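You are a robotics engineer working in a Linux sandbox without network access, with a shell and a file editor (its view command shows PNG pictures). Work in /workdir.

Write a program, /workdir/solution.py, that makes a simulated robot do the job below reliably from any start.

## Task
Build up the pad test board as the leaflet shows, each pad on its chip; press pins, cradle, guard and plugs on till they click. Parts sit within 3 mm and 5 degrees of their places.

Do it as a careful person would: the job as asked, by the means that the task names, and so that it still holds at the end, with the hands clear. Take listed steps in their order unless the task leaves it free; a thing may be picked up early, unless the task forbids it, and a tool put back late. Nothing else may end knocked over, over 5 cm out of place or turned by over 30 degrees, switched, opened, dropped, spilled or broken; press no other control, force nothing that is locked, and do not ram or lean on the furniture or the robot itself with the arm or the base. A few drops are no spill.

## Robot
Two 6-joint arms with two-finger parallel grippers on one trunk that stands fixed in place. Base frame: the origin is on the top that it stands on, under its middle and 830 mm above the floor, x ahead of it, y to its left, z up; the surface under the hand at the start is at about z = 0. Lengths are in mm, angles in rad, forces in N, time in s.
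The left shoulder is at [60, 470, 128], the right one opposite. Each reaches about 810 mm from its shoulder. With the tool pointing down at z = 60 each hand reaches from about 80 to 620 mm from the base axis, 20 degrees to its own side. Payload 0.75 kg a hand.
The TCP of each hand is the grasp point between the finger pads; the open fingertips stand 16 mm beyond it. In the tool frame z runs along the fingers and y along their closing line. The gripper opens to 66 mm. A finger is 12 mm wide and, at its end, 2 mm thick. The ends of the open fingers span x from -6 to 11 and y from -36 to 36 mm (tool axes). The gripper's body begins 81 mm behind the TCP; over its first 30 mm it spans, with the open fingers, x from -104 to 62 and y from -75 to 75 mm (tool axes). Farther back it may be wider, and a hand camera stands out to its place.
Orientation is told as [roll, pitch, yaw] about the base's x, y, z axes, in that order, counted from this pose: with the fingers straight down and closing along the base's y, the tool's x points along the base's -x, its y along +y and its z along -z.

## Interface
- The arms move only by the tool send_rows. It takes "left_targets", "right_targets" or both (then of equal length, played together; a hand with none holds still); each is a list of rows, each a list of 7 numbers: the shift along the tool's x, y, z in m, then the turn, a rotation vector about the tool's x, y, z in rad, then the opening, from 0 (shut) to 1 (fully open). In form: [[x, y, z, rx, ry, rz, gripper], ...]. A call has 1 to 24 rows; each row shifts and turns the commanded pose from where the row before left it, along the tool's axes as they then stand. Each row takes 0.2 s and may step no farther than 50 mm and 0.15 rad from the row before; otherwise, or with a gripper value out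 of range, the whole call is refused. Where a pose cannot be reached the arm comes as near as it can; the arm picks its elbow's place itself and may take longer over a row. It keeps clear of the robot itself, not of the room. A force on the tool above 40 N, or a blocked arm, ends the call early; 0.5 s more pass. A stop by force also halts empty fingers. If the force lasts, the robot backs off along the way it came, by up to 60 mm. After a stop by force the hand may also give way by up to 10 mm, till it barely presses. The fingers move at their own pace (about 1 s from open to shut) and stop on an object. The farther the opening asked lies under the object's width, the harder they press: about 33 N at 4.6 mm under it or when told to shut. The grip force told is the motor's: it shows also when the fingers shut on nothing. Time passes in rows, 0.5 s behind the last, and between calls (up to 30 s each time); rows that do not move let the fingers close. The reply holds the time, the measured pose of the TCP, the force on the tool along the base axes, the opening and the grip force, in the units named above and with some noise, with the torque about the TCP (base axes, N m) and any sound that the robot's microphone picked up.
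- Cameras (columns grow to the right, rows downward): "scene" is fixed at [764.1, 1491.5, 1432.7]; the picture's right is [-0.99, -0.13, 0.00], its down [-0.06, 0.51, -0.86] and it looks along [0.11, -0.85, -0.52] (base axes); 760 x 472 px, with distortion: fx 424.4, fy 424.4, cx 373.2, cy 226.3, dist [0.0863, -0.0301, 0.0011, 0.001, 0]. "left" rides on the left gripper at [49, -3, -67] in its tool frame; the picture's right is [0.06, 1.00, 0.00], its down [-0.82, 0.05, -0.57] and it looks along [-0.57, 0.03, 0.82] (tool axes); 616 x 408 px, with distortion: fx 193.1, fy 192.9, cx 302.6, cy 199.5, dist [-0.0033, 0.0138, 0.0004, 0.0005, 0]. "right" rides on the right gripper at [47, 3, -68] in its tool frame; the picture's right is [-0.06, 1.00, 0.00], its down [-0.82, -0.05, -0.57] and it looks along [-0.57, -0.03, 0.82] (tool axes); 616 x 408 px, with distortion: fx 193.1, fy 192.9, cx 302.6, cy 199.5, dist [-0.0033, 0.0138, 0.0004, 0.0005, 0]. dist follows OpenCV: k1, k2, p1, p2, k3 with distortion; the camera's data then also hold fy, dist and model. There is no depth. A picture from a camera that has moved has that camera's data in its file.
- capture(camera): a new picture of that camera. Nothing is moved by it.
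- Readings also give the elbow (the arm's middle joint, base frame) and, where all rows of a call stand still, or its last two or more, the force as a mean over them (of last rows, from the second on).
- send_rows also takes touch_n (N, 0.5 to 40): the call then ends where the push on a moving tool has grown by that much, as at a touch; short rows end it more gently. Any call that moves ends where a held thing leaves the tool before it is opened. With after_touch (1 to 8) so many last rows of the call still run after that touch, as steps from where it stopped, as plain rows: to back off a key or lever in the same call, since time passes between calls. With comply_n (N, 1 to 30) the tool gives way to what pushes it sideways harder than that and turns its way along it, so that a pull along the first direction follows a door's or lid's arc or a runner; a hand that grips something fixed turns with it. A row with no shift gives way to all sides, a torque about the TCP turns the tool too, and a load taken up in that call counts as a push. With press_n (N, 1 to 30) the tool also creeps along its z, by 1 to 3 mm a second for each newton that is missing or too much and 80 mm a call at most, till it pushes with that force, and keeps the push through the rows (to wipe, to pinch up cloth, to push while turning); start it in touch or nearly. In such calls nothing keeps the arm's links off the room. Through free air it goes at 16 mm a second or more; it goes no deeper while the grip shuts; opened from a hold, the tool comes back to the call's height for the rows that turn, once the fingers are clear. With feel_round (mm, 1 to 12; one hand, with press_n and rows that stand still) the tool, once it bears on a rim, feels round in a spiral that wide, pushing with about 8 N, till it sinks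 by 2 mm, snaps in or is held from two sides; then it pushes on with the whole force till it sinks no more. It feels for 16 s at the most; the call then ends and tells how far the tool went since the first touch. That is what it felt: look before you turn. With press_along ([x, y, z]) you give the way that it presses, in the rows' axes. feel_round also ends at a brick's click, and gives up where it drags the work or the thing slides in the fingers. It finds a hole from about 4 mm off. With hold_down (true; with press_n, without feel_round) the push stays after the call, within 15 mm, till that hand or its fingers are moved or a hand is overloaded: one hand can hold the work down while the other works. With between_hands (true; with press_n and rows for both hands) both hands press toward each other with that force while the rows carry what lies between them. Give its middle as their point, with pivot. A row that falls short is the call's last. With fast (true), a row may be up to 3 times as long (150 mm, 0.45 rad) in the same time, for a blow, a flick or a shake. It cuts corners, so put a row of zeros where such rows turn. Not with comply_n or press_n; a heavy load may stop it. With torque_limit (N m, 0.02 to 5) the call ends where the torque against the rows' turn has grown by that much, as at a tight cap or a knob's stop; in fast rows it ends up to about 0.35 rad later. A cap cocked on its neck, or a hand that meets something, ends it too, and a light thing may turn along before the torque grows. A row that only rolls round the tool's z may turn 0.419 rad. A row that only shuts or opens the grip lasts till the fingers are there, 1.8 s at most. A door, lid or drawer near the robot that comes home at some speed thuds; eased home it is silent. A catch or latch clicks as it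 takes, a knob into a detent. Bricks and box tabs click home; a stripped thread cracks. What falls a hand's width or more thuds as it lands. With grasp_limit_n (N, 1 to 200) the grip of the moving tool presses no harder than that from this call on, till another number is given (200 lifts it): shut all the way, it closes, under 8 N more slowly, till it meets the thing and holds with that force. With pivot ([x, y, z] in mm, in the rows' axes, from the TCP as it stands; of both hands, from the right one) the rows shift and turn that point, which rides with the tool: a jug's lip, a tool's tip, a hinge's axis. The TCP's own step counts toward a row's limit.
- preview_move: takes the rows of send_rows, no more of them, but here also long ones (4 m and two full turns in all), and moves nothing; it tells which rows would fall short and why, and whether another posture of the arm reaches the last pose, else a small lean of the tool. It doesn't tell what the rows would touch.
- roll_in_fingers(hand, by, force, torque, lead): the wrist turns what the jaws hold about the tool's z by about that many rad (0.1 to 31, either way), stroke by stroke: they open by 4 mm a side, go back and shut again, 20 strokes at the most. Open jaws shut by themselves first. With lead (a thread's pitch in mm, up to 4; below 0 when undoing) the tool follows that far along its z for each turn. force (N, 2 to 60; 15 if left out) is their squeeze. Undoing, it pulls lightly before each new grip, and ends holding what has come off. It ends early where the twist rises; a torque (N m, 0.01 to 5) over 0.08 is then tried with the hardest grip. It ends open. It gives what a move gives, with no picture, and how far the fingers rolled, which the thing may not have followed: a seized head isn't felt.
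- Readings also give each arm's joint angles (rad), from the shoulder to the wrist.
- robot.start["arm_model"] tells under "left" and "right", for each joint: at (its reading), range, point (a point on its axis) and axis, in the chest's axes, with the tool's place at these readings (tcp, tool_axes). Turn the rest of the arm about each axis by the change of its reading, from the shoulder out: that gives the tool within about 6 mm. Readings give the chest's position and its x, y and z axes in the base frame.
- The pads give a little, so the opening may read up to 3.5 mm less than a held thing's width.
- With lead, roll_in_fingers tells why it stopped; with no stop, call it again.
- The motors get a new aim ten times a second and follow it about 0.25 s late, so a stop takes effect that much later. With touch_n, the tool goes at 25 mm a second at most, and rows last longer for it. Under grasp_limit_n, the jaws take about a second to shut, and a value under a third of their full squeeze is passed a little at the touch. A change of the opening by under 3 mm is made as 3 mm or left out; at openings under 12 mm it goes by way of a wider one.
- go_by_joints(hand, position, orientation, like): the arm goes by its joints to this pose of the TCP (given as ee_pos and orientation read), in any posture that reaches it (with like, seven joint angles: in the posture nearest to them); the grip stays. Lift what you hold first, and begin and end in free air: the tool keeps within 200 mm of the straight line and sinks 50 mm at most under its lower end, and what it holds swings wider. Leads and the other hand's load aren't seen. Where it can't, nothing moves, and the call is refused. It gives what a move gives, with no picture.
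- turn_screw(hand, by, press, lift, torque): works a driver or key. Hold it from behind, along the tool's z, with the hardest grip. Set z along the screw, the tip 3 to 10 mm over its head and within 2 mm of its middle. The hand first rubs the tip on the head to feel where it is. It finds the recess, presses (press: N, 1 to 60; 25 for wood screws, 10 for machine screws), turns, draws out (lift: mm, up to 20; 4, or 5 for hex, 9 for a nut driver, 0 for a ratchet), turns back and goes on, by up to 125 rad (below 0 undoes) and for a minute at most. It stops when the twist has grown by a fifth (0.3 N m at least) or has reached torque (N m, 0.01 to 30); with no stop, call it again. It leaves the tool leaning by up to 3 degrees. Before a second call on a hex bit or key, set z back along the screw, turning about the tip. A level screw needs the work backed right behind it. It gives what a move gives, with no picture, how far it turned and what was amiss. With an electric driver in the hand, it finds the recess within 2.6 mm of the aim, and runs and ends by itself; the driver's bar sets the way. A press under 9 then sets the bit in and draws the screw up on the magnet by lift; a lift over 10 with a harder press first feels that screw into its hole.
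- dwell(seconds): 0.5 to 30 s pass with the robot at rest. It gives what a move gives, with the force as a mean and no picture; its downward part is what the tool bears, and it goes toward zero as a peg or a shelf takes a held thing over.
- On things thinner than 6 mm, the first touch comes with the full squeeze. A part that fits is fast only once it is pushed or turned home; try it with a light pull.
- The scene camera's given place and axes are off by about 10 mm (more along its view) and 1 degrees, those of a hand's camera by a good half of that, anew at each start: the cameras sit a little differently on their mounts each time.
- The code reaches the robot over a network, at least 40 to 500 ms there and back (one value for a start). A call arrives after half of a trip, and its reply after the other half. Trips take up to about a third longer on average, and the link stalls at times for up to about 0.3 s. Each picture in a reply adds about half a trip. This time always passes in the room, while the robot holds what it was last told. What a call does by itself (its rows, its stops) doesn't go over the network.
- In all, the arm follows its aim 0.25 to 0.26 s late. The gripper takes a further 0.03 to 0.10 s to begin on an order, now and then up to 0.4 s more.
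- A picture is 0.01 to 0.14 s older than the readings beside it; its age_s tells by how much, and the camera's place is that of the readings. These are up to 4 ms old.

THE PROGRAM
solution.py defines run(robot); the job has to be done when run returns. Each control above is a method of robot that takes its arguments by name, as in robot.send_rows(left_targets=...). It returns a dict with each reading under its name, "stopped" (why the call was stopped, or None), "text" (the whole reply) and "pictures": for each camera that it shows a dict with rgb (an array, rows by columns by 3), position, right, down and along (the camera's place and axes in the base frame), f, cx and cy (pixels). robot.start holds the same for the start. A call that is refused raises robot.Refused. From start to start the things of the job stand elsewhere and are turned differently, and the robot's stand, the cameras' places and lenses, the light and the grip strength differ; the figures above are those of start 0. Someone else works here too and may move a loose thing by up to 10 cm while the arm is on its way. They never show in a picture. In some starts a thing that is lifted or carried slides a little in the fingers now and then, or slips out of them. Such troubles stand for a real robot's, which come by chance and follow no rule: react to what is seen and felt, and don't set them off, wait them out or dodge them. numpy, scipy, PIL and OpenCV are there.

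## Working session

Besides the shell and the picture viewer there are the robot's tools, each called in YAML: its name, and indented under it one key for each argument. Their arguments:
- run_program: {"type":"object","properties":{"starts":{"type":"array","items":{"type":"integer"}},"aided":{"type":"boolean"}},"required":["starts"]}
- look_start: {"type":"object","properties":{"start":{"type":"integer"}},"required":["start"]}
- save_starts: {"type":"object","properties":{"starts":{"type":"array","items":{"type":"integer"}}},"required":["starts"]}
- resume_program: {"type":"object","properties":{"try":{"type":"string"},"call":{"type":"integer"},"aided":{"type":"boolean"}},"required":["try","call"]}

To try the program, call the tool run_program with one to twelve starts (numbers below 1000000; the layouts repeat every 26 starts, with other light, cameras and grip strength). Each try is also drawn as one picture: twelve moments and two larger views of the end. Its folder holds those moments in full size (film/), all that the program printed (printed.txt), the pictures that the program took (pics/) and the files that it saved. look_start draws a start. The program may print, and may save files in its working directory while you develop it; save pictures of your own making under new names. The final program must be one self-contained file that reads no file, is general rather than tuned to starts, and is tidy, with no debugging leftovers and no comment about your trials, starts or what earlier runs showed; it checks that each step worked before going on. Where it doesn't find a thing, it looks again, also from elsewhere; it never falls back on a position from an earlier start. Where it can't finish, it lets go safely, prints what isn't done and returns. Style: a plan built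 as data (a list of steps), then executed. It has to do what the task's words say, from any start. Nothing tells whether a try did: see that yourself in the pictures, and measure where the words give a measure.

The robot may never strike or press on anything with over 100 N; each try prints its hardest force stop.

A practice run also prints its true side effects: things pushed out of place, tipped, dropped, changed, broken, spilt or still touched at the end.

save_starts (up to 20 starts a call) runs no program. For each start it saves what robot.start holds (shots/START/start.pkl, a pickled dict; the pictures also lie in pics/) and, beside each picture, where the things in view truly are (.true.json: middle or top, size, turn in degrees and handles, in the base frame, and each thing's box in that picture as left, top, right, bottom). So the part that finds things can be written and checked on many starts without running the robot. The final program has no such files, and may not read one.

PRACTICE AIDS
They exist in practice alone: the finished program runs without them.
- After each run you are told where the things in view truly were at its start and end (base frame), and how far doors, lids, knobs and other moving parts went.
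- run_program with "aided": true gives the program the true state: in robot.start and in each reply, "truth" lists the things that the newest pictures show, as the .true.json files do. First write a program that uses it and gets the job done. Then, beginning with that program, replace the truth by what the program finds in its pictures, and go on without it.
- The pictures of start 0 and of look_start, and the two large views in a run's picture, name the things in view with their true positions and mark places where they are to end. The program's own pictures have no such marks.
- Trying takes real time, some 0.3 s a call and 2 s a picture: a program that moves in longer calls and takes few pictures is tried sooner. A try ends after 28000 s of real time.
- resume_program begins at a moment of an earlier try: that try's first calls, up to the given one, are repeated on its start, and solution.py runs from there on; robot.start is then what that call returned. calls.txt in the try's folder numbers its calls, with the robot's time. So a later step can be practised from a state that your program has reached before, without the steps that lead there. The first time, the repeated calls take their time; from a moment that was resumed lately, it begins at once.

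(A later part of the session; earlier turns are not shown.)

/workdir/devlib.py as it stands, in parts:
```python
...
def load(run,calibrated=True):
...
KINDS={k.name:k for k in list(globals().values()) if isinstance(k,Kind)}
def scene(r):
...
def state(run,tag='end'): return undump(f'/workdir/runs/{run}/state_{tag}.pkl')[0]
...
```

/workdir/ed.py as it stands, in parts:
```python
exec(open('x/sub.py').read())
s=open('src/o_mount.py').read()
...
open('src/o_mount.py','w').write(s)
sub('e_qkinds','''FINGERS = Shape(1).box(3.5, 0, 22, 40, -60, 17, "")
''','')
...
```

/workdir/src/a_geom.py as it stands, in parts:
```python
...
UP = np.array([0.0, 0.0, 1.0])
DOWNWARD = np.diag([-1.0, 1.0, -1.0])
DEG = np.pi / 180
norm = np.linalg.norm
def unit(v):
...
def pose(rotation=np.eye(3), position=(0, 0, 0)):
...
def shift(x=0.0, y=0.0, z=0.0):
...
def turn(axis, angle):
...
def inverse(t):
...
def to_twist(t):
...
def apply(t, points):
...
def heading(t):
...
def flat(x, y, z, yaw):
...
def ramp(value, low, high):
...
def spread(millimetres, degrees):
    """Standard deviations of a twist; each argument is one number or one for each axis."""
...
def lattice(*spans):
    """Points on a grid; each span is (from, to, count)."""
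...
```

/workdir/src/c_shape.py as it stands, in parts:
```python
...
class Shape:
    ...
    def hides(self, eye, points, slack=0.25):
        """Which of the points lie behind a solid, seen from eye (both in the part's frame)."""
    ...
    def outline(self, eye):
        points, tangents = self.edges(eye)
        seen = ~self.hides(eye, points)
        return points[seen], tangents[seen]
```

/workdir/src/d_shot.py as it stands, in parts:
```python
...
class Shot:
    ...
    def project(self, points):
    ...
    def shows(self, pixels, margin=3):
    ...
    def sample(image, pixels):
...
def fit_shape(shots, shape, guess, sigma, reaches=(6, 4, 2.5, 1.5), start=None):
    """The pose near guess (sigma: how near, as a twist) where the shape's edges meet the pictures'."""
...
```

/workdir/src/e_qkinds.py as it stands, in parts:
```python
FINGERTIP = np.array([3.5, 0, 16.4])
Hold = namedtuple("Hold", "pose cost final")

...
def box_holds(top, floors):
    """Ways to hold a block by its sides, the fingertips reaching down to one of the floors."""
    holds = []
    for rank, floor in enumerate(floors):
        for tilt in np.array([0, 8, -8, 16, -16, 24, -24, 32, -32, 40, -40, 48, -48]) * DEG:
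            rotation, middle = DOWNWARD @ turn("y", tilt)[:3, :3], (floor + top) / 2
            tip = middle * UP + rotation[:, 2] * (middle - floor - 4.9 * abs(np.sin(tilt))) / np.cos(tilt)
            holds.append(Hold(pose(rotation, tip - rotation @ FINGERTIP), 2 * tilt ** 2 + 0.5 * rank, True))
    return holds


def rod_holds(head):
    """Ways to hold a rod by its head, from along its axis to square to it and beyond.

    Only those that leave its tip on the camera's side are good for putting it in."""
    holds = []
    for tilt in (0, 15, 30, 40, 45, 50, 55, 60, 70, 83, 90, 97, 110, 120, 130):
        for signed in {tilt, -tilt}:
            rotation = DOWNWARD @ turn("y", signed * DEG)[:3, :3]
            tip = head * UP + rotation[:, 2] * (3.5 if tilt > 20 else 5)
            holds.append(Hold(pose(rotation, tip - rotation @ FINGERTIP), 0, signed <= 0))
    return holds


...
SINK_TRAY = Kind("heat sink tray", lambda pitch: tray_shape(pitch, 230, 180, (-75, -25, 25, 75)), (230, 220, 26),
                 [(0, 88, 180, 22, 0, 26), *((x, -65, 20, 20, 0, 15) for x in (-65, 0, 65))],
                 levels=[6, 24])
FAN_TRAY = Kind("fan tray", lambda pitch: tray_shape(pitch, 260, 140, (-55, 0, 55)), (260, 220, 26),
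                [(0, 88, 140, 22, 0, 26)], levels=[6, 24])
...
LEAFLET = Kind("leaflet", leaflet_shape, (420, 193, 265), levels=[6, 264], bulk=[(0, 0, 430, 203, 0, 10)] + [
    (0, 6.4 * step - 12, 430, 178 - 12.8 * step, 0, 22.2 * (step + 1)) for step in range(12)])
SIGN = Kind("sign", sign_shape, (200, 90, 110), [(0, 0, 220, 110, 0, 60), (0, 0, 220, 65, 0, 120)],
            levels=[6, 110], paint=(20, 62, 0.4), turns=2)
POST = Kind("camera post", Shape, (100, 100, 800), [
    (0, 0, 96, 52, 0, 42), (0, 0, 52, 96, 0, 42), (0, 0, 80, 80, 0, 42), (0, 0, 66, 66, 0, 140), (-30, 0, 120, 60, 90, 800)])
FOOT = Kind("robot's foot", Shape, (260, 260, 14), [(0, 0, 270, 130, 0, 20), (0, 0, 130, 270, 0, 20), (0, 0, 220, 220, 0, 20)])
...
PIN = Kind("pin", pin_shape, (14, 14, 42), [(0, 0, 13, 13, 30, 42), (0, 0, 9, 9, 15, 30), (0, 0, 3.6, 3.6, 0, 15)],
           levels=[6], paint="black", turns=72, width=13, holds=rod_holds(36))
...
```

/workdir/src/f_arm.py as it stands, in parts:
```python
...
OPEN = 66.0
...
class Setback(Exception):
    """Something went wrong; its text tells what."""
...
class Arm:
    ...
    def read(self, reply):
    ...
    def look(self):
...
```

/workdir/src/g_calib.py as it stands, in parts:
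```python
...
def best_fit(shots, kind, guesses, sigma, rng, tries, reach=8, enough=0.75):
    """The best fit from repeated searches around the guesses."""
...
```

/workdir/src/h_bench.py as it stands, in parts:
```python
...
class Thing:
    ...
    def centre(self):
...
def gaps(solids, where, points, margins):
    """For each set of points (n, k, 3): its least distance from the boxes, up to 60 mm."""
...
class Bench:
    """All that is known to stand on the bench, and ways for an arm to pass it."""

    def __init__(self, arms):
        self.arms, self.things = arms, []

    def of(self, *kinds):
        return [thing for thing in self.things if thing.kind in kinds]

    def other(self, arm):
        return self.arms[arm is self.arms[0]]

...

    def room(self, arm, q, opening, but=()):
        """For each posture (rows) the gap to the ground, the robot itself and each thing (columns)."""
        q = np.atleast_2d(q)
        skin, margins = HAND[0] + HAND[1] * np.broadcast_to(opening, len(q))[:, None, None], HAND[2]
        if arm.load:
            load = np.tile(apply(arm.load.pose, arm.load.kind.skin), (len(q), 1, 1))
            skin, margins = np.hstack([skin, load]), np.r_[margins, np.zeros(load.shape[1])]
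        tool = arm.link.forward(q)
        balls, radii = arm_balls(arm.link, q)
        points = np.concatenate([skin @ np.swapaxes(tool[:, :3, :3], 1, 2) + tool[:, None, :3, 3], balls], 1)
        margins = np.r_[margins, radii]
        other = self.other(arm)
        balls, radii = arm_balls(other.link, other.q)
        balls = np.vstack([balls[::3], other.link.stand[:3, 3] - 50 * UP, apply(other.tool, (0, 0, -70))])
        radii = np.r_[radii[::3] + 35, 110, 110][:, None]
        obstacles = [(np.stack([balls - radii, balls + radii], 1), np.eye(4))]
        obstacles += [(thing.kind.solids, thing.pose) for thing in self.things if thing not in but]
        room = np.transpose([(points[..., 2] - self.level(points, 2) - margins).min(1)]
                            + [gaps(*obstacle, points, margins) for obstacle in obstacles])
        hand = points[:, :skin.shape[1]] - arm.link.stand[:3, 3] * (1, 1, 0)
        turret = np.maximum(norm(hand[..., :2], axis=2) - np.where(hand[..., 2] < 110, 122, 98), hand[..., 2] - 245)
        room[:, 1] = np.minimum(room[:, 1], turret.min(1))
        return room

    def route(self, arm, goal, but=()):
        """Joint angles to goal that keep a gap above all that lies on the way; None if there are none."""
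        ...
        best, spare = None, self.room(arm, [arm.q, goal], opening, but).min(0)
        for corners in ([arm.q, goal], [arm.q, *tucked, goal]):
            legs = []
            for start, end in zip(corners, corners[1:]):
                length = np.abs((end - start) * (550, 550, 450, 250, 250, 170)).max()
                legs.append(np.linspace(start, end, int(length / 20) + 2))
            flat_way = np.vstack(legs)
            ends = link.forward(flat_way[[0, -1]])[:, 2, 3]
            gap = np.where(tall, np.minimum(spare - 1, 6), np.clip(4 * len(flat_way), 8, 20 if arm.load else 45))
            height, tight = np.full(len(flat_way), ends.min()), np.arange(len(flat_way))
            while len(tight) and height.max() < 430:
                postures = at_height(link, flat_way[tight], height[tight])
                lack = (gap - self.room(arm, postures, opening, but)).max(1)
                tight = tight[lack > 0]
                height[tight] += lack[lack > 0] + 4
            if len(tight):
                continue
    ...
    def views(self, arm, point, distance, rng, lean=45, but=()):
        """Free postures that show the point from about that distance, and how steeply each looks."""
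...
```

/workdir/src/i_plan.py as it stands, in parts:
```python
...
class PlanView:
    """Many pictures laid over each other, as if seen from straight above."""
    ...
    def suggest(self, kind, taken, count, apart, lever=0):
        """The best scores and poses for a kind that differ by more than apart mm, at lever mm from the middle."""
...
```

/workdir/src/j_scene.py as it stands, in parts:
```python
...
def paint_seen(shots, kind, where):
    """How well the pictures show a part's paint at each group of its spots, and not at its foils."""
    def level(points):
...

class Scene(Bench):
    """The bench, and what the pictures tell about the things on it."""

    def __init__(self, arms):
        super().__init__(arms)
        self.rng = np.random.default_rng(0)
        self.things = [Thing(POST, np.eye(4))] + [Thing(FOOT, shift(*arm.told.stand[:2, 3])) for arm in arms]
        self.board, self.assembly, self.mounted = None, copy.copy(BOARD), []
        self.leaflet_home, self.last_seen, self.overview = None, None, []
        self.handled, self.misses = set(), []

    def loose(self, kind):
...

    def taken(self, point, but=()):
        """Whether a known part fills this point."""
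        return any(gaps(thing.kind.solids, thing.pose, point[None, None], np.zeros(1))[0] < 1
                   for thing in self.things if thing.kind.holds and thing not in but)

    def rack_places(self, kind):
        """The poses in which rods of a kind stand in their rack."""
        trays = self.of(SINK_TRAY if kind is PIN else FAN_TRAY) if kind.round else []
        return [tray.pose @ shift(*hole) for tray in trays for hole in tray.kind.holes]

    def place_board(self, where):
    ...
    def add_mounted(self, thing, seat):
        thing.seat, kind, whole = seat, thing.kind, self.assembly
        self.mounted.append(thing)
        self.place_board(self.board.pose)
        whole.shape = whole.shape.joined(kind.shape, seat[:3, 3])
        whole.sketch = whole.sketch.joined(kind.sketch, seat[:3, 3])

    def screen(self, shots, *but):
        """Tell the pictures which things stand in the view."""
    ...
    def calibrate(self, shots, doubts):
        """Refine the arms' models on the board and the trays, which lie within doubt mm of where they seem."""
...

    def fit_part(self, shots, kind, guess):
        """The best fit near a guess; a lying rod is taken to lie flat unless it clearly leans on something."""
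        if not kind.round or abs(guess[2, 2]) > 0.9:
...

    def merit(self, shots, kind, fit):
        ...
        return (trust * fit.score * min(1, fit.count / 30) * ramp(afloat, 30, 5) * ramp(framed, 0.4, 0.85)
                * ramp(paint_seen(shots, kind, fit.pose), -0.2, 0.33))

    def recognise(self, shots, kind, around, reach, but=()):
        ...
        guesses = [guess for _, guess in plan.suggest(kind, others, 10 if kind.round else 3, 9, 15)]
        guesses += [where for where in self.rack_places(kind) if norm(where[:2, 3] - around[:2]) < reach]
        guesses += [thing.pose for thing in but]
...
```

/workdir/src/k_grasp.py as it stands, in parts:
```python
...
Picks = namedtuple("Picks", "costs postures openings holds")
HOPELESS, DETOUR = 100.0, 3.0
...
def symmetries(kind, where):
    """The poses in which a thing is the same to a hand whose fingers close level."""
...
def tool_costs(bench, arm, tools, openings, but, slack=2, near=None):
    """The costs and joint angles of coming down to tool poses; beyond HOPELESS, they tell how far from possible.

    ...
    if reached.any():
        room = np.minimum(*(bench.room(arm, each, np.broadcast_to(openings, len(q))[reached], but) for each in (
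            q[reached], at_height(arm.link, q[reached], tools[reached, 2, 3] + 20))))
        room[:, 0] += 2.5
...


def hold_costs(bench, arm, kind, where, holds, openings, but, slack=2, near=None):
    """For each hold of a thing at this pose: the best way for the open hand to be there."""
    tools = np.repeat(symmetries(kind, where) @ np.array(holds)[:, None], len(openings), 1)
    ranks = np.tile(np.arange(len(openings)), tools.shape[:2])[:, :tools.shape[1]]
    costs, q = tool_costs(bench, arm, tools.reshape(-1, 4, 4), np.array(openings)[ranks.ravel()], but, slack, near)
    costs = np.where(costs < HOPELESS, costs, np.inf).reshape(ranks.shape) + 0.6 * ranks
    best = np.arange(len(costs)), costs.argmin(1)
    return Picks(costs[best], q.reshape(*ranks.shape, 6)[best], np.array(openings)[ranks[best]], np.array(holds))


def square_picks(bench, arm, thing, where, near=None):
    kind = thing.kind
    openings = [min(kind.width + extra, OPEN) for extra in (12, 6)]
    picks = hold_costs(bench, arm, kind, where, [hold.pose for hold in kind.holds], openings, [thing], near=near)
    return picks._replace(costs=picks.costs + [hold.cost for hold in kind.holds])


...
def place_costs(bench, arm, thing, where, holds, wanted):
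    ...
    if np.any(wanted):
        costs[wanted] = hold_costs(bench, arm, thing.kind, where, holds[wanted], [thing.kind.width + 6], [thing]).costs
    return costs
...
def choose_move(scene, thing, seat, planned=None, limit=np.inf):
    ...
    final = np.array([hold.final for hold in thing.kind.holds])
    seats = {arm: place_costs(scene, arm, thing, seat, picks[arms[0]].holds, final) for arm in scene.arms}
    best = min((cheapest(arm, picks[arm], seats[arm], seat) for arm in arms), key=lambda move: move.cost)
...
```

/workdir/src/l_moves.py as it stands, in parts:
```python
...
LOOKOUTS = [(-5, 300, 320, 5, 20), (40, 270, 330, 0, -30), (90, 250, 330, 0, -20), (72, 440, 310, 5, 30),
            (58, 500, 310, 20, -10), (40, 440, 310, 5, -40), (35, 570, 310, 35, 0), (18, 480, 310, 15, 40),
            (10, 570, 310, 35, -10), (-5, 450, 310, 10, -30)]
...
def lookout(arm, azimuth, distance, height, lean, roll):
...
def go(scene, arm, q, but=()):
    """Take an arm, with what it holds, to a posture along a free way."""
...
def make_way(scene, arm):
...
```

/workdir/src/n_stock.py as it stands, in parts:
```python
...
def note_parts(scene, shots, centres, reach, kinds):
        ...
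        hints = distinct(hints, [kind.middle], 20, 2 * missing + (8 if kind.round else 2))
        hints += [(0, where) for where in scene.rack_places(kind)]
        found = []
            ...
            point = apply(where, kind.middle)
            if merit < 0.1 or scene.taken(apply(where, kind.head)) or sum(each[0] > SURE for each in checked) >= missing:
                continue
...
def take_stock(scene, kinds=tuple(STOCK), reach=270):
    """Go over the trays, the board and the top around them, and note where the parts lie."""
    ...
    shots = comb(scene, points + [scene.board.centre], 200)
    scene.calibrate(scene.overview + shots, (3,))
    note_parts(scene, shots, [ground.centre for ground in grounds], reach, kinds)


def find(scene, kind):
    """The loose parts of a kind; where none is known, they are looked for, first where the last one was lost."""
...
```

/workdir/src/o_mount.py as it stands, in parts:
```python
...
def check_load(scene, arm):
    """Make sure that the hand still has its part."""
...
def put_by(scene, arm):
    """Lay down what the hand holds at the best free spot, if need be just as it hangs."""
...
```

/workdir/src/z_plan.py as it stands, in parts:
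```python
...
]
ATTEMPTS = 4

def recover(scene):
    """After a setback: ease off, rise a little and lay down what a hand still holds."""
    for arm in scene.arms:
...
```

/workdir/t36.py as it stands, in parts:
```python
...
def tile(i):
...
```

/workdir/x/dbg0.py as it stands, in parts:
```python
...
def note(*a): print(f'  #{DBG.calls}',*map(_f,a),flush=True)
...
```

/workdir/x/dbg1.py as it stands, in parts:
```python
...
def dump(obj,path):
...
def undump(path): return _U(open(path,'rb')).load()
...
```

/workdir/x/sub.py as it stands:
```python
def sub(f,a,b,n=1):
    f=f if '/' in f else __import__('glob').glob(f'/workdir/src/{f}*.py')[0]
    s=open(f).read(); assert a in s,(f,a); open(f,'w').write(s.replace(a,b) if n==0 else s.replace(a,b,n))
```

View /workdir/v/vv.png

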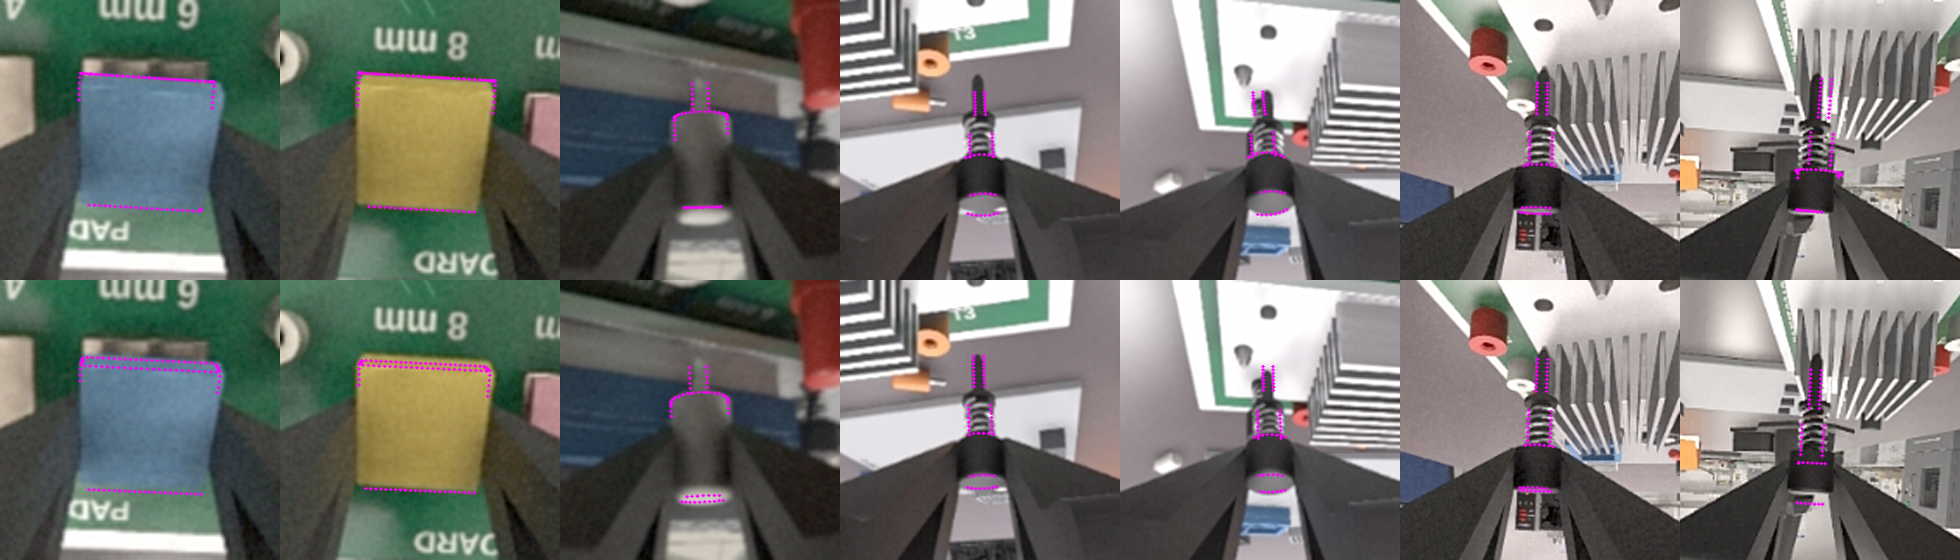

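```bash
cd /workdir && python - <<'E'
exec(open('x/sub.py').read())
sub('c_shape','''        seen = ~self.hides(eye, points)
        return points[seen], tangents[seen]''','''        seen = ~self.hides(eye, points)
        if self.landmarks:
            seen[self.landmarks:] &= unit(eye - points[self.landmarks:])[:, 2] > 0.4
        return points[seen], tangents[seen]''')
E
cat > p9.py <<'E'
from devlib import *
from multiprocessing import Pool
cv2.setNumThreads(1)
class Steady:
    def __init__(s,views,mode):
        s.views=views; s.mode=mode
        for v in views: v.free=views[0].free; v.camera=views[0].camera
    def profiles(s,shape,where,steps):
        h,sl,c=zip(*(v.profiles(shape,where,steps) for v in s.views)); c=np.array(c)
        return h[0],sl[0],(np.sqrt(c).mean(0)**2 if s.mode=='sqrt' else np.exp(np.log(c+.01).mean(0))-.01 if s.mode=='geo' else c.min(0))
def variants(kind,views,prior):
    out={}
    for mode in('old','geo','min'):
        rng=np.random.default_rng(0); V=views if mode=='old' else [Steady(views,mode)]
        fit=best_fit(V,kind,[prior],spread((3 if kind.round else .8,.3,.8),(.6,.4,.7)),rng,2,6)
        W=[best_fit(V,kind,[prior],spread((2.5,.3,5),(1,3,1)),rng,1,24) for _ in range(5)]
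        tight=fit_shape(V,kind.shape,prior,spread((.3,.1,.3),(.3,.2,.3)),(3,2,1.5))
        out[mode]=(tight,fit,W)
    return out
def one(run):
    R=[]
    for c,kind,where,shots in undump(f'runs/{run}/views.pkl'):
        prior=shots[0].prior
        if prior is not None:
            for s in shots: s.blockers=[]
            R.append((run,c,kind.name,prior,{m:[(f.pose,f.score,f.count) for f in(t,n,*W)] for m,(t,n,W) in variants(kind,shots,prior).items()}))
    return R
if __name__=='__main__': pickle.dump(sum(Pool(2).map(one,[os.path.basename(r) for r in sorted(glob.glob('runs/049_*')) if os.path.exists(r+'/views.pkl')],1),[]),open('v/held.pkl','wb'))
E
time python p9.py; cat > t39.py <<'E'
from devlib import *
H=pickle.load(open('v/held.pkl','rb'))
def tw(prior,p,kind):
    t=to_twist(inverse(prior)@p)/spread(1,1); t[:3]=apply(inverse(prior)@p,kind.head)-kind.head; return t
for run,c,name,prior,R in H:
    if name not in sys.argv[1:]: continue
    k=KINDS[name]; print(run[9:],c,name[:6],end=' ')
    for m in('old','geo'):
        F=R[m]; w=max(F[2:],key=lambda f:f[1]*f[2]**.2)
        print('|',*[f"{f[1]:.2f}[{' '.join(f'{x:.0f}' for x in tw(prior,f[0],k)[[0,1,2,3,4]])}]" for f in(F[0],F[1],w)],end=' ')
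    print()
E
python t39.py pin
```

```text
2 570 pin | 0.40[0 -0 0 -0 0] 0.63[5 -0 -1 0 0] 0.66[6 -0 -2 1 5] | 0.41[-0 -0 -0 -0 -0] 0.60[5 -0 -1 -0 0] 0.64[5 -0 -1 0 5] 
2 590 pin | 0.39[0 0 0 0 0] 0.66[5 -0 -1 0 0] 0.66[5 -0 -1 1 0] | 0.41[-0 -0 -0 0 -0] 0.59[5 -0 -1 0 0] 0.61[5 -0 -1 0 0] 
2 671 pin | 0.44[0 0 -0 0 -0] 0.50[3 -0 -0 -1 -0] 0.50[3 -0 -0 -1 -1] | 0.43[0 0 -0 0 -0] 0.49[2 -0 -0 -1 -0] 0.49[3 -0 -0 -1 -1] 
2 699 pin | 0.40[0 0 -0 0 -0] 0.47[2 -0 -0 -1 -0] 0.47[3 -0 -0 -1 -1] | 0.39[0 0 -0 0 -0] 0.50[3 -0 -0 -1 -0] 0.50[3 -0 -0 -1 -1] 
2 806 pin | 0.54[0 0 -1 0 -0] 0.62[1 0 -1 0 -0] 0.63[0 0 -1 1 -4] | 0.48[-0 0 -1 0 -0] 0.63[1 0 -1 0 -0] 0.65[0 0 -1 1 -4] 
2 891 pin | 0.57[0 -0 0 -0 -0] 0.63[1 -0 0 0 -0] 0.64[1 -1 0 1 -2] | 0.56[0 -0 0 -0 0] 0.57[3 -0 0 0 -0] 0.60[1 -0 1 -0 -3] 
20 625 pin | 0.48[-0 -0 -0 0 -0] 0.57[-3 -0 1 -0 -1] 0.63[-2 -0 0 -0 -3] | 0.45[-0 -0 -0 0 -0] 0.56[-3 -0 1 -0 -0] 0.63[-2 -0 1 -0 -3] 
20 689 pin | 0.45[0 0 -0 0 -0] 0.60[0 -1 -0 -1 -0] 0.63[2 -1 -0 -1 -2] | 0.43[-0 0 -0 0 -0] 0.59[1 -1 -1 -1 -0] 0.60[1 -1 -1 -1 -1] 
20 761 pin | 0.46[-0 0 -0 0 -0] 0.50[-1 0 -0 0 -0] 0.57[-3 0 1 0 -4] | 0.44[-0 0 -0 0 -0] 0.51[-1 0 -0 0 -0] 0.55[2 0 -0 -0 -4] 
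20 806 pin | 0.51[-0 -0 -0 -0 -0] 0.52[-1 -0 0 -0 -0] 0.62[-0 0 0 -1 -3] | 0.48[-0 -0 -0 -0 -0] 0.50[-0 -0 -0 -0 -0] 0.62[-0 0 0 -1 -3] 
20 867 pin | 0.29[-0 0 0 0 -0] 0.45[2 1 -2 2 -0] 0.65[-1 1 1 2 -7] | 0.27[0 0 0 0 -0] 0.44[2 1 -1 1 -0] 0.64[-4 -1 2 -4 -5] 
20 890 pin | 0.54[0 0 0 0 -0] 0.58[-1 0 1 0 0] 0.57[-1 0 1 0 0] | 0.57[0 0 0 0 0] 0.61[-1 0 1 0 0] 0.61[-1 0 1 0 0] 
20 950 pin | 0.57[0 0 0 0 -0] 0.61[-1 0 1 1 0] 0.59[-2 0 1 1 1] | 0.57[0 0 0 0 -0] 0.61[-0 0 0 0 -0] 0.62[-1 0 1 1 1] 
23 583 pin | 0.49[0 0 -0 0 -0] 0.57[4 1 -1 -0 0] 0.69[-0 0 0 -1 -4] | 0.48[0 0 -0 0 -0] 0.55[4 0 -1 0 0] 0.66[-0 0 0 0 -4] 
23 641 pin | 0.37[0 -0 -1 -0 -0] 0.60[2 0 -2 -0 -0] 0.60[3 0 -2 -0 -1] | 0.35[0 -0 -0 -0 -0] 0.63[2 -0 -2 -0 0] 0.63[2 -0 -2 -0 0] 
23 704 pin | 0.53[-0 -0 -1 0 0] 0.70[2 -0 -1 -0 -1] 0.74[3 -1 -1 -0 -2] | 0.42[-0 0 -0 0 -0] 0.69[2 -0 -1 -0 -0] 0.74[3 -1 -1 -1 -2] 
5 579 pin | 0.51[-0 0 -0 0 -0] 0.55[2 0 -0 0 -0] 0.57[3 0 -0 1 -1] | 0.49[-0 0 -0 0 -0] 0.53[2 0 -0 0 -0] 0.55[1 0 -0 1 -1] 
5 608 pin | 0.53[0 0 -0 0 -0] 0.54[2 0 -0 0 -0] 0.56[3 -0 -0 0 -1] | 0.53[0 0 -0 -0 -0] 0.55[2 0 -0 0 -0] 0.58[1 0 -0 1 -1] 
5 681 pin | 0.30[0 0 -0 0 -0] 0.62[2 0 -3 0 -0] 0.63[2 0 -3 0 -1] | 0.30[0 -0 -0 -0 -0] 0.64[2 0 -3 0 -0] 0.66[1 0 -3 0 -3] 
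5 712 pin | 0.23[0 -0 -0 -0 -0] 0.56[2 0 -4 -0 -0] 0.59[1 0 -3 0 -3] | 0.25[0 -0 -0 -0 -0] 0.56[2 0 -4 -0 -0] 0.60[1 0 -3 0 -3] 
9 551 pin | 0.34[0 0 -0 0 0] 0.59[3 -1 -1 -1 1] 0.60[3 -0 -1 -2 2] | 0.40[-0 -0 -0 -0 0] 0.59[3 -0 -1 -1 0] 0.64[3 -0 -1 -1 2] 
9 615 pin | 0.53[0 -0 0 -0 -0] 0.61[5 0 -0 -0 -0] 0.64[4 0 -0 -1 -3] | 0.53[0 -0 0 -0 -0] 0.62[5 0 -0 -0 -0] 0.63[4 0 -0 -0 -2] 
9 717 pin | 0.61[0 -0 0 -0 0] 0.68[2 -0 -0 0 -0] 0.69[3 -0 -1 0 -2] | 0.63[0 -0 0 -0 0] 0.69[2 -0 -0 0 -0] 0.71[3 -0 -1 0 -2] 
9 790 pin | 0.52[0 0 -0 0 -0] 0.58[3 0 -1 -0 -0] 0.60[5 0 -1 -0 -5] | 0.50[-0 0 -0 0 -0] 0.59[3 0 -1 -0 -0] 0.60[3 -0 -1 0 -2] 
real	0m37.645s
user	1m11.538s
sys	0m1.233s
```

```bash
cd /workdir
cat > t40.py <<'E'
from devlib import *
for run in ['049_start11','049_start5','049_start9','049_start20','049_start23']:
    sc=state(run,'3'); base=list(sc.things); o=[]; m=[]
    for c,kind,where,shots in undump(f'runs/{run}/views.pkl'):
        if shots[0].prior is not None: continue
        if norm(where[:2,3]-sc.board.pose[:2,3])>95:
            sc.things=[t for t in base if not t.kind.holds]
            for tray in sc.of(SINK_TRAY,FAN_TRAY):
                near=[s for s in sc.screen(shots,tray) if norm(s.camera[:2,3]-tray.centre[:2])<230]
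                if near:
                    f=fit_shape(near,tray.kind.shape,tray.pose,spread((2,2,.01),(.01,.01,.6)),(5,3,2,1.5)); o.append(f'{c}:{f.score:.2f}/{f.count}/{norm(f.pose[:2,3]-tray.pose[:2,3]):.1f}')
        else:
            for s in shots: s.blockers=[]
            f=best_fit(shots,kind,[where],spread(1.5,(1.5,1.5,0.01 if kind.round else 2)),sc.rng,3,10,.6); t=to_twist(inverse(where)@f.pose)/spread(1,1); t[:3]=apply(inverse(where)@f.pose,kind.middle)-kind.middle
            m.append(f"{kind.name[:5]} {f.score:.2f}[{' '.join(f'{x:.1f}' for x in t[:5])}]")
    print(run,*o); print('   ',*m)
E
python t40.py
```

```text
049_start11 359:0.83/272/0.1 408:0.79/244/0.3 461:0.79/523/0.1 512:0.80/529/0.4 601:0.00/120/0.0 612:0.01/419/0.2 623:0.09/334/1.0 705:0.02/564/0.4
    blue  0.81[-0.5 0.3 0.9 0.6 2.6] pink  0.63[-2.7 1.0 3.3 2.8 -6.4] yello 0.89[0.0 -0.1 0.5 -1.9 -1.5] heat  0.78[-0.0 0.0 -0.1 0.2 -0.1]
049_start5 344:0.88/341/0.6 402:0.90/282/0.9 449:0.82/534/0.6 503:0.89/552/0.3 561:0.82/408/0.7 665:0.75/739/0.4 790:0.81/355/2.3 832:0.71/575/1.1
    blue  0.80[0.3 -0.1 -0.0 -2.9 -1.6] pink  0.60[0.7 1.4 -1.6 -3.2 -2.5] yello 0.75[-0.9 -0.2 1.8 -5.1 -1.0] heat  0.71[-0.3 0.1 0.8 0.2 -0.0] pin 0.49[0.5 -0.2 0.1 -0.7 -1.6] pin 0.58[0.7 0.3 -0.2 1.1 -1.7]
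049_start9 339:0.73/236/1.5 381:0.88/208/0.8 420:0.82/262/0.9 463:0.89/544/0.4 534:0.66/417/1.1 597:0.85/753/0.8 669:0.92/229/2.2 698:0.91/162/0.5 763:0.64/331/0.3 838:0.68/332/0.3 911:0.73/189/0.6 954:0.81/224/0.8 1011:0.85/200/0.7
    blue  0.84[-0.7 0.6 1.5 0.1 -1.1] pink  0.79[-0.9 0.9 2.3 -0.2 -0.9] yello 0.85[-0.1 0.1 0.4 -0.5 -1.6] heat  0.83[-0.0 0.0 0.1 0.1 -0.0] pin 0.52[0.6 0.5 -0.3 1.2 0.2] pin 0.70[-0.3 0.3 0.3 1.4 -0.1] pin 0.67[1.1 -0.4 -0.4 -1.2 -1.7] pin 0.62[0.1 -0.0 0.1 -0.2 -0.6] cradl 0.79[1.0 -0.4 -1.4 -0.2 -0.7] fan 0.66[1.5 -0.3 0.7 -1.8 -6.0] fan 0.57[0.6 -0.0 -0.3 0.3 -0.9] guard 0.87[-1.2 0.2 0.6 0.0 0.3] guard 0.82[-0.9 0.1 0.6 0.1 0.2]
049_start20 346:0.73/274/1.5 392:0.77/223/0.6 438:0.74/463/0.7 495:0.95/113/0.9 537:0.87/546/0.5 599:0.84/610/0.2 673:0.77/376/0.9 744:0.80/391/0.6 782:0.97/8/1.0 790:0.99/59/0.5 850:0.86/353/0.5 1090:0.71/263/0.6 1167:0.72/333/0.4 1221:0.63/133/0.4 1300:0.78/227/0.3 1378:0.96/420/0.6
    blue  0.69[-1.2 0.1 1.5 -1.5 -1.1] pink  0.77[-0.7 0.1 2.0 -1.8 -1.9] yello 0.65[-0.7 0.1 2.2 -1.0 -1.5] heat  0.81[-0.0 0.0 0.2 -0.1 -0.0] pin 0.43[0.5 0.5 -0.2 2.2 -0.7] pin 0.56[-0.6 0.3 0.6 0.3 -0.1] pin 0.61[0.6 0.1 -0.1 0.5 -2.1] pin 0.57[1.2 0.1 -1.7 1.5 -0.6] cradl 0.73[0.4 0.0 -0.5 0.2 -0.3] fan 0.70[-1.2 -0.3 1.2 -1.9 2.4] fan 0.75[0.4 -0.5 -0.4 -2.1 -1.4] guard 0.81[0.0 0.0 0.0 0.2 -0.0] red p 0.49[-3.9 2.1 -0.1 -1.3 1.9] red p 0.30[-1.5 -0.8 0.9 -0.4 -0.6]
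049_start23 311:0.74/630/0.0 358:0.92/238/1.2 403:0.75/371/1.1 454:0.76/560/0.7 495:0.77/605/0.8 567:0.92/310/0.4 625:0.90/456/0.1 681:0.62/230/2.1 748:0.88/558/0.9 813:0.89/412/0.8 880:0.88/593/0.6
    blue  0.80[0.0 0.1 0.2 1.1 -1.5] pink  0.68[-1.8 1.0 2.7 -1.4 -0.0] yello 0.80[0.2 -1.3 4.3 -1.0 0.2] heat  0.74[-0.0 0.0 -0.2 -0.1 0.1] pin 0.54[-1.1 0.4 1.2 -0.8 0.1] pin 0.52[0.5 0.3 -0.1 1.0 -1.5] pin 0.62[0.1 0.3 -0.2 1.0 0.1]
```

```bash
cd /workdir && python - <<'E'
exec(open('x/sub.py').read())
# ---- kinds
sub('e_qkinds','''            holds.append(Hold(pose(rotation, tip - rotation @ FINGERTIP), 2 * tilt ** 2 + 0.5 * rank, True))
''','''            holds.append(Hold(pose(rotation, tip - rotation @ FINGERTIP), 2 * tilt ** 2 + 0.5 * rank, 3 * tilt ** 2))
''')
sub('e_qkinds','''0, signed <= 0))
    return holds
''','''0, 0 if signed <= 0 else np.inf))
    return holds


def presses(top):
    """Ways to set the fingertips on the middle of a part's top."""
    holds = []
    for tilt in np.arange(-40, 41, 10) * DEG:
        rotation = DOWNWARD @ turn("y", tilt)[:3, :3]
        edge = FINGERTIP - (4 * np.sign(rotation[2, 0].round(3)), 0, 0)
        holds.append(Hold(pose(rotation, top * UP - rotation @ edge), 4 * tilt ** 2, 0))
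    return holds
''')
sub('e_qkinds','''Hold = namedtuple("Hold", "pose cost final")''','''# A hold is the tool's pose in a part's frame, with its cost, and its further cost for mounting the part.
Hold = namedtuple("Hold", "pose cost final")''')
# ---- bench
sub('h_bench','''        self.arms, self.things = arms, []
''','''        self.arms, self.things, self.snags = arms, list(things), []
''')
sub('h_bench','''    """All that is known to stand on the bench, and ways for an arm to pass it."""

    def __init__(self, arms):''','''    """All that is known to stand on the bench, the places where fingers have caught on it, and ways to pass it."""

    def __init__(self, arms, things):''')
sub('h_bench','''    def room(self, arm, q, opening, but=()):
        """For each posture (rows) the gap to the ground, the robot itself and each thing (columns)."""''','''    def room(self, arm, q, opening, but=(), wary=0):
        """For each posture (rows) the gap to the ground, the robot itself and each thing (columns), all things
        taken as wary mm wider."""''')
sub('h_bench','''self.level(points, 2) - margins).min(1)]
                            + [gaps(*obstacle, points, margins) for obstacle in obstacles])''','''self.level(points, 2 + wary) - margins).min(1)]
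                            + [gaps(*obstacle, points, margins + wary) for obstacle in obstacles])''')
sub('h_bench','8, 20 if arm.load else 45','8, 35 if arm.load else 45')
# ---- grasp
sub('k_grasp','''        room = np.minimum(*(bench.room(arm, each, np.broadcast_to(openings, len(q))[reached], but) for each in (
''','''        tip = np.median(tools[reached] @ np.r_[FINGERTIP, 1], 0)[:3]
        wary = min(1.5 * sum(norm(tip - snag) < 25 for snag in bench.snags), 4)
        room = np.minimum(*(bench.room(arm, each, np.broadcast_to(openings, len(q))[reached], but, wary) for each in (
''')
sub('k_grasp','''def hold_costs(bench, arm, kind, where, holds, openings, but, slack=2, near=None):
    """For each hold of a thing at this pose: the best way for the open hand to be there."""
    tools = np.repeat(symmetries(kind, where) @ np.array(holds)[:, None], len(openings), 1)
    ranks = np.tile(np.arange(len(openings)), tools.shape[:2])[:, :tools.shape[1]]
    costs, q = tool_costs(bench, arm, tools.reshape(-1, 4, 4), np.array(openings)[ranks.ravel()], but, slack, near)
    costs = np.where(costs < HOPELESS, costs, np.inf).reshape(ranks.shape) + 0.6 * ranks
    best = np.arange(len(costs)), costs.argmin(1)
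    return Picks(costs[best], q.reshape(*ranks.shape, 6)[best], np.array(openings)[ranks[best]], np.array(holds))


def square_picks(bench, arm, thing, where, near=None):
    kind = thing.kind
    openings = [min(kind.width + extra, OPEN) for extra in (12, 6)]
    picks = hold_costs(bench, arm, kind, where, [hold.pose for hold in kind.holds], openings, [thing], near=near)
    return picks._replace(costs=picks.costs + [hold.cost for hold in kind.holds])
''','''def hold_costs(bench, arm, kind, where, holds, opening, but, slack=2, near=None):
    """For each hold of a thing at this pose: the best way for the hand to be there with that opening."""
    tools = symmetries(kind, where) @ np.array(holds)[:, None]
    costs, q = tool_costs(bench, arm, tools.reshape(-1, 4, 4), opening, but, slack, near)
    costs = np.where(costs < HOPELESS, costs, np.inf).reshape(tools.shape[:2])
    best = np.arange(len(costs)), costs.argmin(1)
    return Picks(costs[best], q.reshape(*costs.shape, 6)[best], np.full(len(holds), opening), np.array(holds))


def square_picks(bench, arm, thing, where, near=None):
    """For each of a part's holds the best way to take it, with less room beside the fingers where need be."""
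    kind, options = thing.kind, []
    holds, tight = np.array([hold.pose for hold in kind.holds]), 1 if kind.round else 2
    for left, right, cost in ((6, 6, 0), (3, 3, 0.6), (tight, 6, 1.1), (6, tight, 1.1)):
        if not options or min(option.costs.min() for option in options) > cost + 0.8:
            opening = min(kind.width + left + right, OPEN)
            picks = hold_costs(bench, arm, kind, where, holds @ shift(y=(right - left) / 2), opening, [thing], near=near)
            options.append(Picks(picks.costs + cost + [hold.cost for hold in kind.holds], *picks[1:3], holds))
    best = np.argmin([option.costs for option in options], 0), np.arange(len(holds))
    return Picks(*(np.array(column)[best] for column in zip(*options)))
''')
sub('k_grasp','holds[wanted], [thing.kind.width + 6], [thing])','holds[wanted], thing.kind.width + 6, [thing])')
sub('k_grasp','''    seats = {arm: place_costs(scene, arm, thing, seat, picks[arms[0]].holds, final) for arm in scene.arms}''',
'''    seats = {arm: final + place_costs(scene, arm, thing, seat, picks[arms[0]].holds, np.isfinite(final))
             for arm in scene.arms}''')
# ---- scene
sub('j_scene','''class Scene(Bench):
    """The bench, and what the pictures tell about the things on it."""

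    def __init__(self, arms):
        super().__init__(arms)
        self.rng = np.random.default_rng(0)
        self.things = [Thing(POST, np.eye(4))] + [Thing(FOOT, shift(*arm.told.stand[:2, 3])) for arm in arms]
''','''def ripple(shots, where, low, high):
    """How much the pictures' brightness changes along a stretch of a rod, on a log scale."""
    heights = np.arange(low, high, 0.6)
    points = apply(where, lattice((-1.5, 1.5, 2), (-1.5, 1.5, 2), (heights[0], heights[-1], len(heights))))
    changes = [np.abs(np.gradient(np.log(shot.sample(shot.smooth, pixels).mean(1) + 8).reshape(4, -1), axis=1)).mean()
               for shot in shots for pixels in [shot.project(points)] if shot.shows(pixels).all()]
    return np.log(np.mean(changes or 0.02) + 0.005)


def likeness(shots, kind, where):
    """How far, from 0 to 1, the surface of a part at this pose looks as it should; a pin is known by its spring."""
    if kind is not PIN:
        return ramp(paint_seen(shots, kind, where), -0.2, 0.33)
    if where[2, 2] > 0.9:
        return 0.85
    coil = ripple(shots, where, 18.5, 28.5) - 0.5 * ripple(shots, where, 32.5, 39.5)
    return ramp(coil + 0.7 * np.clip(paint_seen(shots, kind, where), -1, 1), -2.5, -0.3)


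class Scene(Bench):
    """The bench, and what the pictures tell about the things on it."""

    def __init__(self, arms):
        super().__init__(arms, [Thing(POST, np.eye(4))] + [Thing(FOOT, shift(*arm.told.stand[:2, 3])) for arm in arms])
        self.rng = np.random.default_rng(0)
''')
sub('j_scene','''        self.handled, self.misses = set(), []
''','''        self.handled, self.misses, self.unsure = {}, [], False
''')
sub('j_scene','''    def taken(self, point, but=()):
        """Whether a known part fills this point."""
        return any(gaps(thing.kind.solids, thing.pose, point[None, None], np.zeros(1))[0] < 1
                   for thing in self.things if thing.kind.holds and thing not in but)

    def rack_places(self, kind):
        """The poses in which rods of a kind stand in their rack."""
        trays = self.of(SINK_TRAY if kind is PIN else FAN_TRAY) if kind.round else []
        return [tray.pose @ shift(*hole) for tray in trays for hole in tray.kind.holes]
''','''    def taken(self, kind, where, but=()):
        """Whether a known part is in the way of one at this pose; large parts may sit over mounted ones."""
        return any(gaps(thing.kind.solids, thing.pose, apply(where, kind.head)[None, None], np.zeros(1))[0] < 1
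                   for thing in self.things if thing.kind.holds and thing not in but
                   and (kind.round or thing.kind is kind or thing not in self.mounted))

    def likely_places(self, kind):
        """The poses of rods that stand in their rack, and the seat that a part of this kind was on its way to."""
        trays = self.of(SINK_TRAY if kind is PIN else FAN_TRAY) if kind.round else []
        seats = [self.board.pose @ self.handled[kind]] if kind in self.handled else []
        return [tray.pose @ shift(*hole) for tray in trays for hole in tray.kind.holes] + seats
''')
sub('j_scene','''        self.mounted.append(thing)
''','''        self.mounted.append(thing)
        self.handled.pop(kind)
''')
sub('j_scene','''                * ramp(paint_seen(shots, kind, fit.pose), -0.2, 0.33))''','''                * likeness(shots, kind, fit.pose))''')
sub('j_scene','self.rack_places(kind) if','self.likely_places(kind) if')
sub('j_scene','''    def fit_part(self''','''    def find_again(self, shots, thing):
        """Note where a tray or the board has been moved to; False if the pictures don't show it."""
        kind, old = self.assembly if thing is self.board else thing.kind, flat(*thing.pose[:2, 3], 0, heading(thing.pose))
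        plan = PlanView(shots, old[:2, 3] - 290, old[:2, 3] + 290, 3, Bench(self.arms, self.of(LEAFLET, SIGN)))
        guesses = [where for _, where in plan.suggest(thing.kind, (), 8, 25, 80) if where[:2, 0] @ old[:2, 0] > 0.3]
        sigma, fits = spread((10, 10, 0.01), (0.01, 0.01, 3)), []
        for shot in shots:
            shot.blockers = [(other.kind.shape, other.pose) for other in self.of(LEAFLET, SIGN)]
        for guess in [old] + guesses:
            near = [shot for shot in shots if norm(shot.camera[:3, 3] - guess[:3, 3]) < 520] or shots
            fits.append(fit_shape(near, kind.sketch, guess, sigma, (10, 7, 5, 3, 2)))
        fit = max(fits, key=lambda each: each.score * min(1, each.count / 150))
        note("again", kind.name, np.array([each.score for each in fits]), fit.count, to_twist(inverse(old) @ fit.pose) / spread(1, 1))  #D
        if fit.score < 0.35 or fit.count < 100:
            return False
        thing.pose = flat(*fit.pose[:2, 3], 0, heading(fit.pose))
        self.place_board(self.board.pose)
        return True

    def see_trays(self, shots):
        """Note where close pictures put the trays; False if one isn't where it was."""
        for tray in self.of(SINK_TRAY, FAN_TRAY):
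            if near := [shot for shot in self.screen(shots, tray) if norm(shot.camera[:2, 3] - tray.centre[:2]) < 230]:
                fit = fit_shape(near, tray.kind.shape, tray.pose, spread((2, 2, 0.01), (0.01, 0.01, 0.6)), (5, 3, 2, 1.5))
                if fit.count > 100 and fit.score < 0.3:
                    return False
                if fit.count > 100 and fit.score > 0.55:
                    tray.pose = fit.pose
        return True

    def fit_part(self''')
# ---- stock
sub('n_stock','scene.rack_places(kind)','scene.likely_places(kind)')
sub('n_stock','scene.taken(apply(where, kind.head))','scene.taken(kind, where)',0)
sub('n_stock','''    scene.calibrate(scene.overview + shots, (3,))
''','''    if scene.overview:
        scene.calibrate(scene.overview + shots, (3,))
        scene.overview = []
''')
sub('n_stock','''def find(scene, kind):''','''def find_furniture_again(scene):
    """Overlook the bench with the empty hands, after the board or a tray has been moved."""
    shots, trays = [], {tray: tray.pose for tray in scene.of(SINK_TRAY, FAN_TRAY)}
    for arm in scene.arms:
        make_way(scene, arm)
        for q in [] if arm.load else [lookout(arm, *place) for place in LOOKOUTS]:
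            if scene.route(arm, q) is not None:
                go(scene, arm, q)
                shots.append(arm.look())
    found = [scene.find_again(shots, thing) for thing in (scene.board, *trays)]
    scene.unsure = not all(found)
    if not found[0]:
        raise Setback("the board isn't to be seen")
    if any(norm(to_twist(inverse(before) @ tray.pose) / spread(8, 3)) > 1 for tray, before in trays.items()):
        scene.things = [thing for thing in scene.things if not thing.kind.holds or thing in scene.mounted]
        take_stock(scene)


def find(scene, kind):''')
# ---- plan
sub('z_plan','ATTEMPTS = 4','ATTEMPTS = 10')
sub('z_plan','''    """After a setback: ease off, rise a little and lay down what a hand still holds."""''','''    """After a setback: ease off, rise a little, look for what has been moved and lay down what a hand holds."""''')
sub('z_plan','''        if arm.load:
            check_load(scene, arm)
            put_by(scene, arm)
''','''    if scene.unsure:
        find_furniture_again(scene)
    for arm in scene.arms:
        if arm.load:
            check_load(scene, arm)
            put_by(scene, arm)
''')
E
grep -n "rack_places\|\.taken(\|hold_costs(\|handled" src/*.py p7.py | cut -c1-170
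```

```text
src/j_scene.py:59:        self.handled, self.misses, self.unsure = {}, [], False
src/j_scene.py:73:        seats = [self.board.pose @ self.handled[kind]] if kind in self.handled else []
src/j_scene.py:84:        self.handled.pop(kind)
src/j_scene.py:210:            trust *= 0.75 * (kind in self.handled)
src/k_grasp.py:46:def hold_costs(bench, arm, kind, where, holds, opening, but, slack=2, near=None):
src/k_grasp.py:62:            picks = hold_costs(bench, arm, kind, where, holds @ shift(y=(right - left) / 2), opening, [thing], near=near)
src/k_grasp.py:118:        costs[wanted] = hold_costs(bench, arm, thing.kind, where, holds[wanted], thing.kind.width + 6, [thing]).costs
src/n_stock.py:49:                 if kind in scene.handled or scene.level(apply(each[1], kind.head), -6) < BOARD.ground]
src/n_stock.py:60:            if merit < 0.1 or scene.taken(kind, where) or sum(each[0] > SURE for each in checked) >= missing:
src/n_stock.py:69:            if merit > LIKELY and len(scene.of(kind)) < STOCK[kind] and not scene.taken(kind, where):
src/o_mount.py:28:             if not scene.taken(apply(each[1], kind.head), [thing])]
src/o_mount.py:105:    scene.handled.add(kind)
src/o_mount.py:150:    best = hold_costs(scene, arm, load.kind, where, [inverse(load.pose)], [load.girth + 6], (), slack, near)
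```

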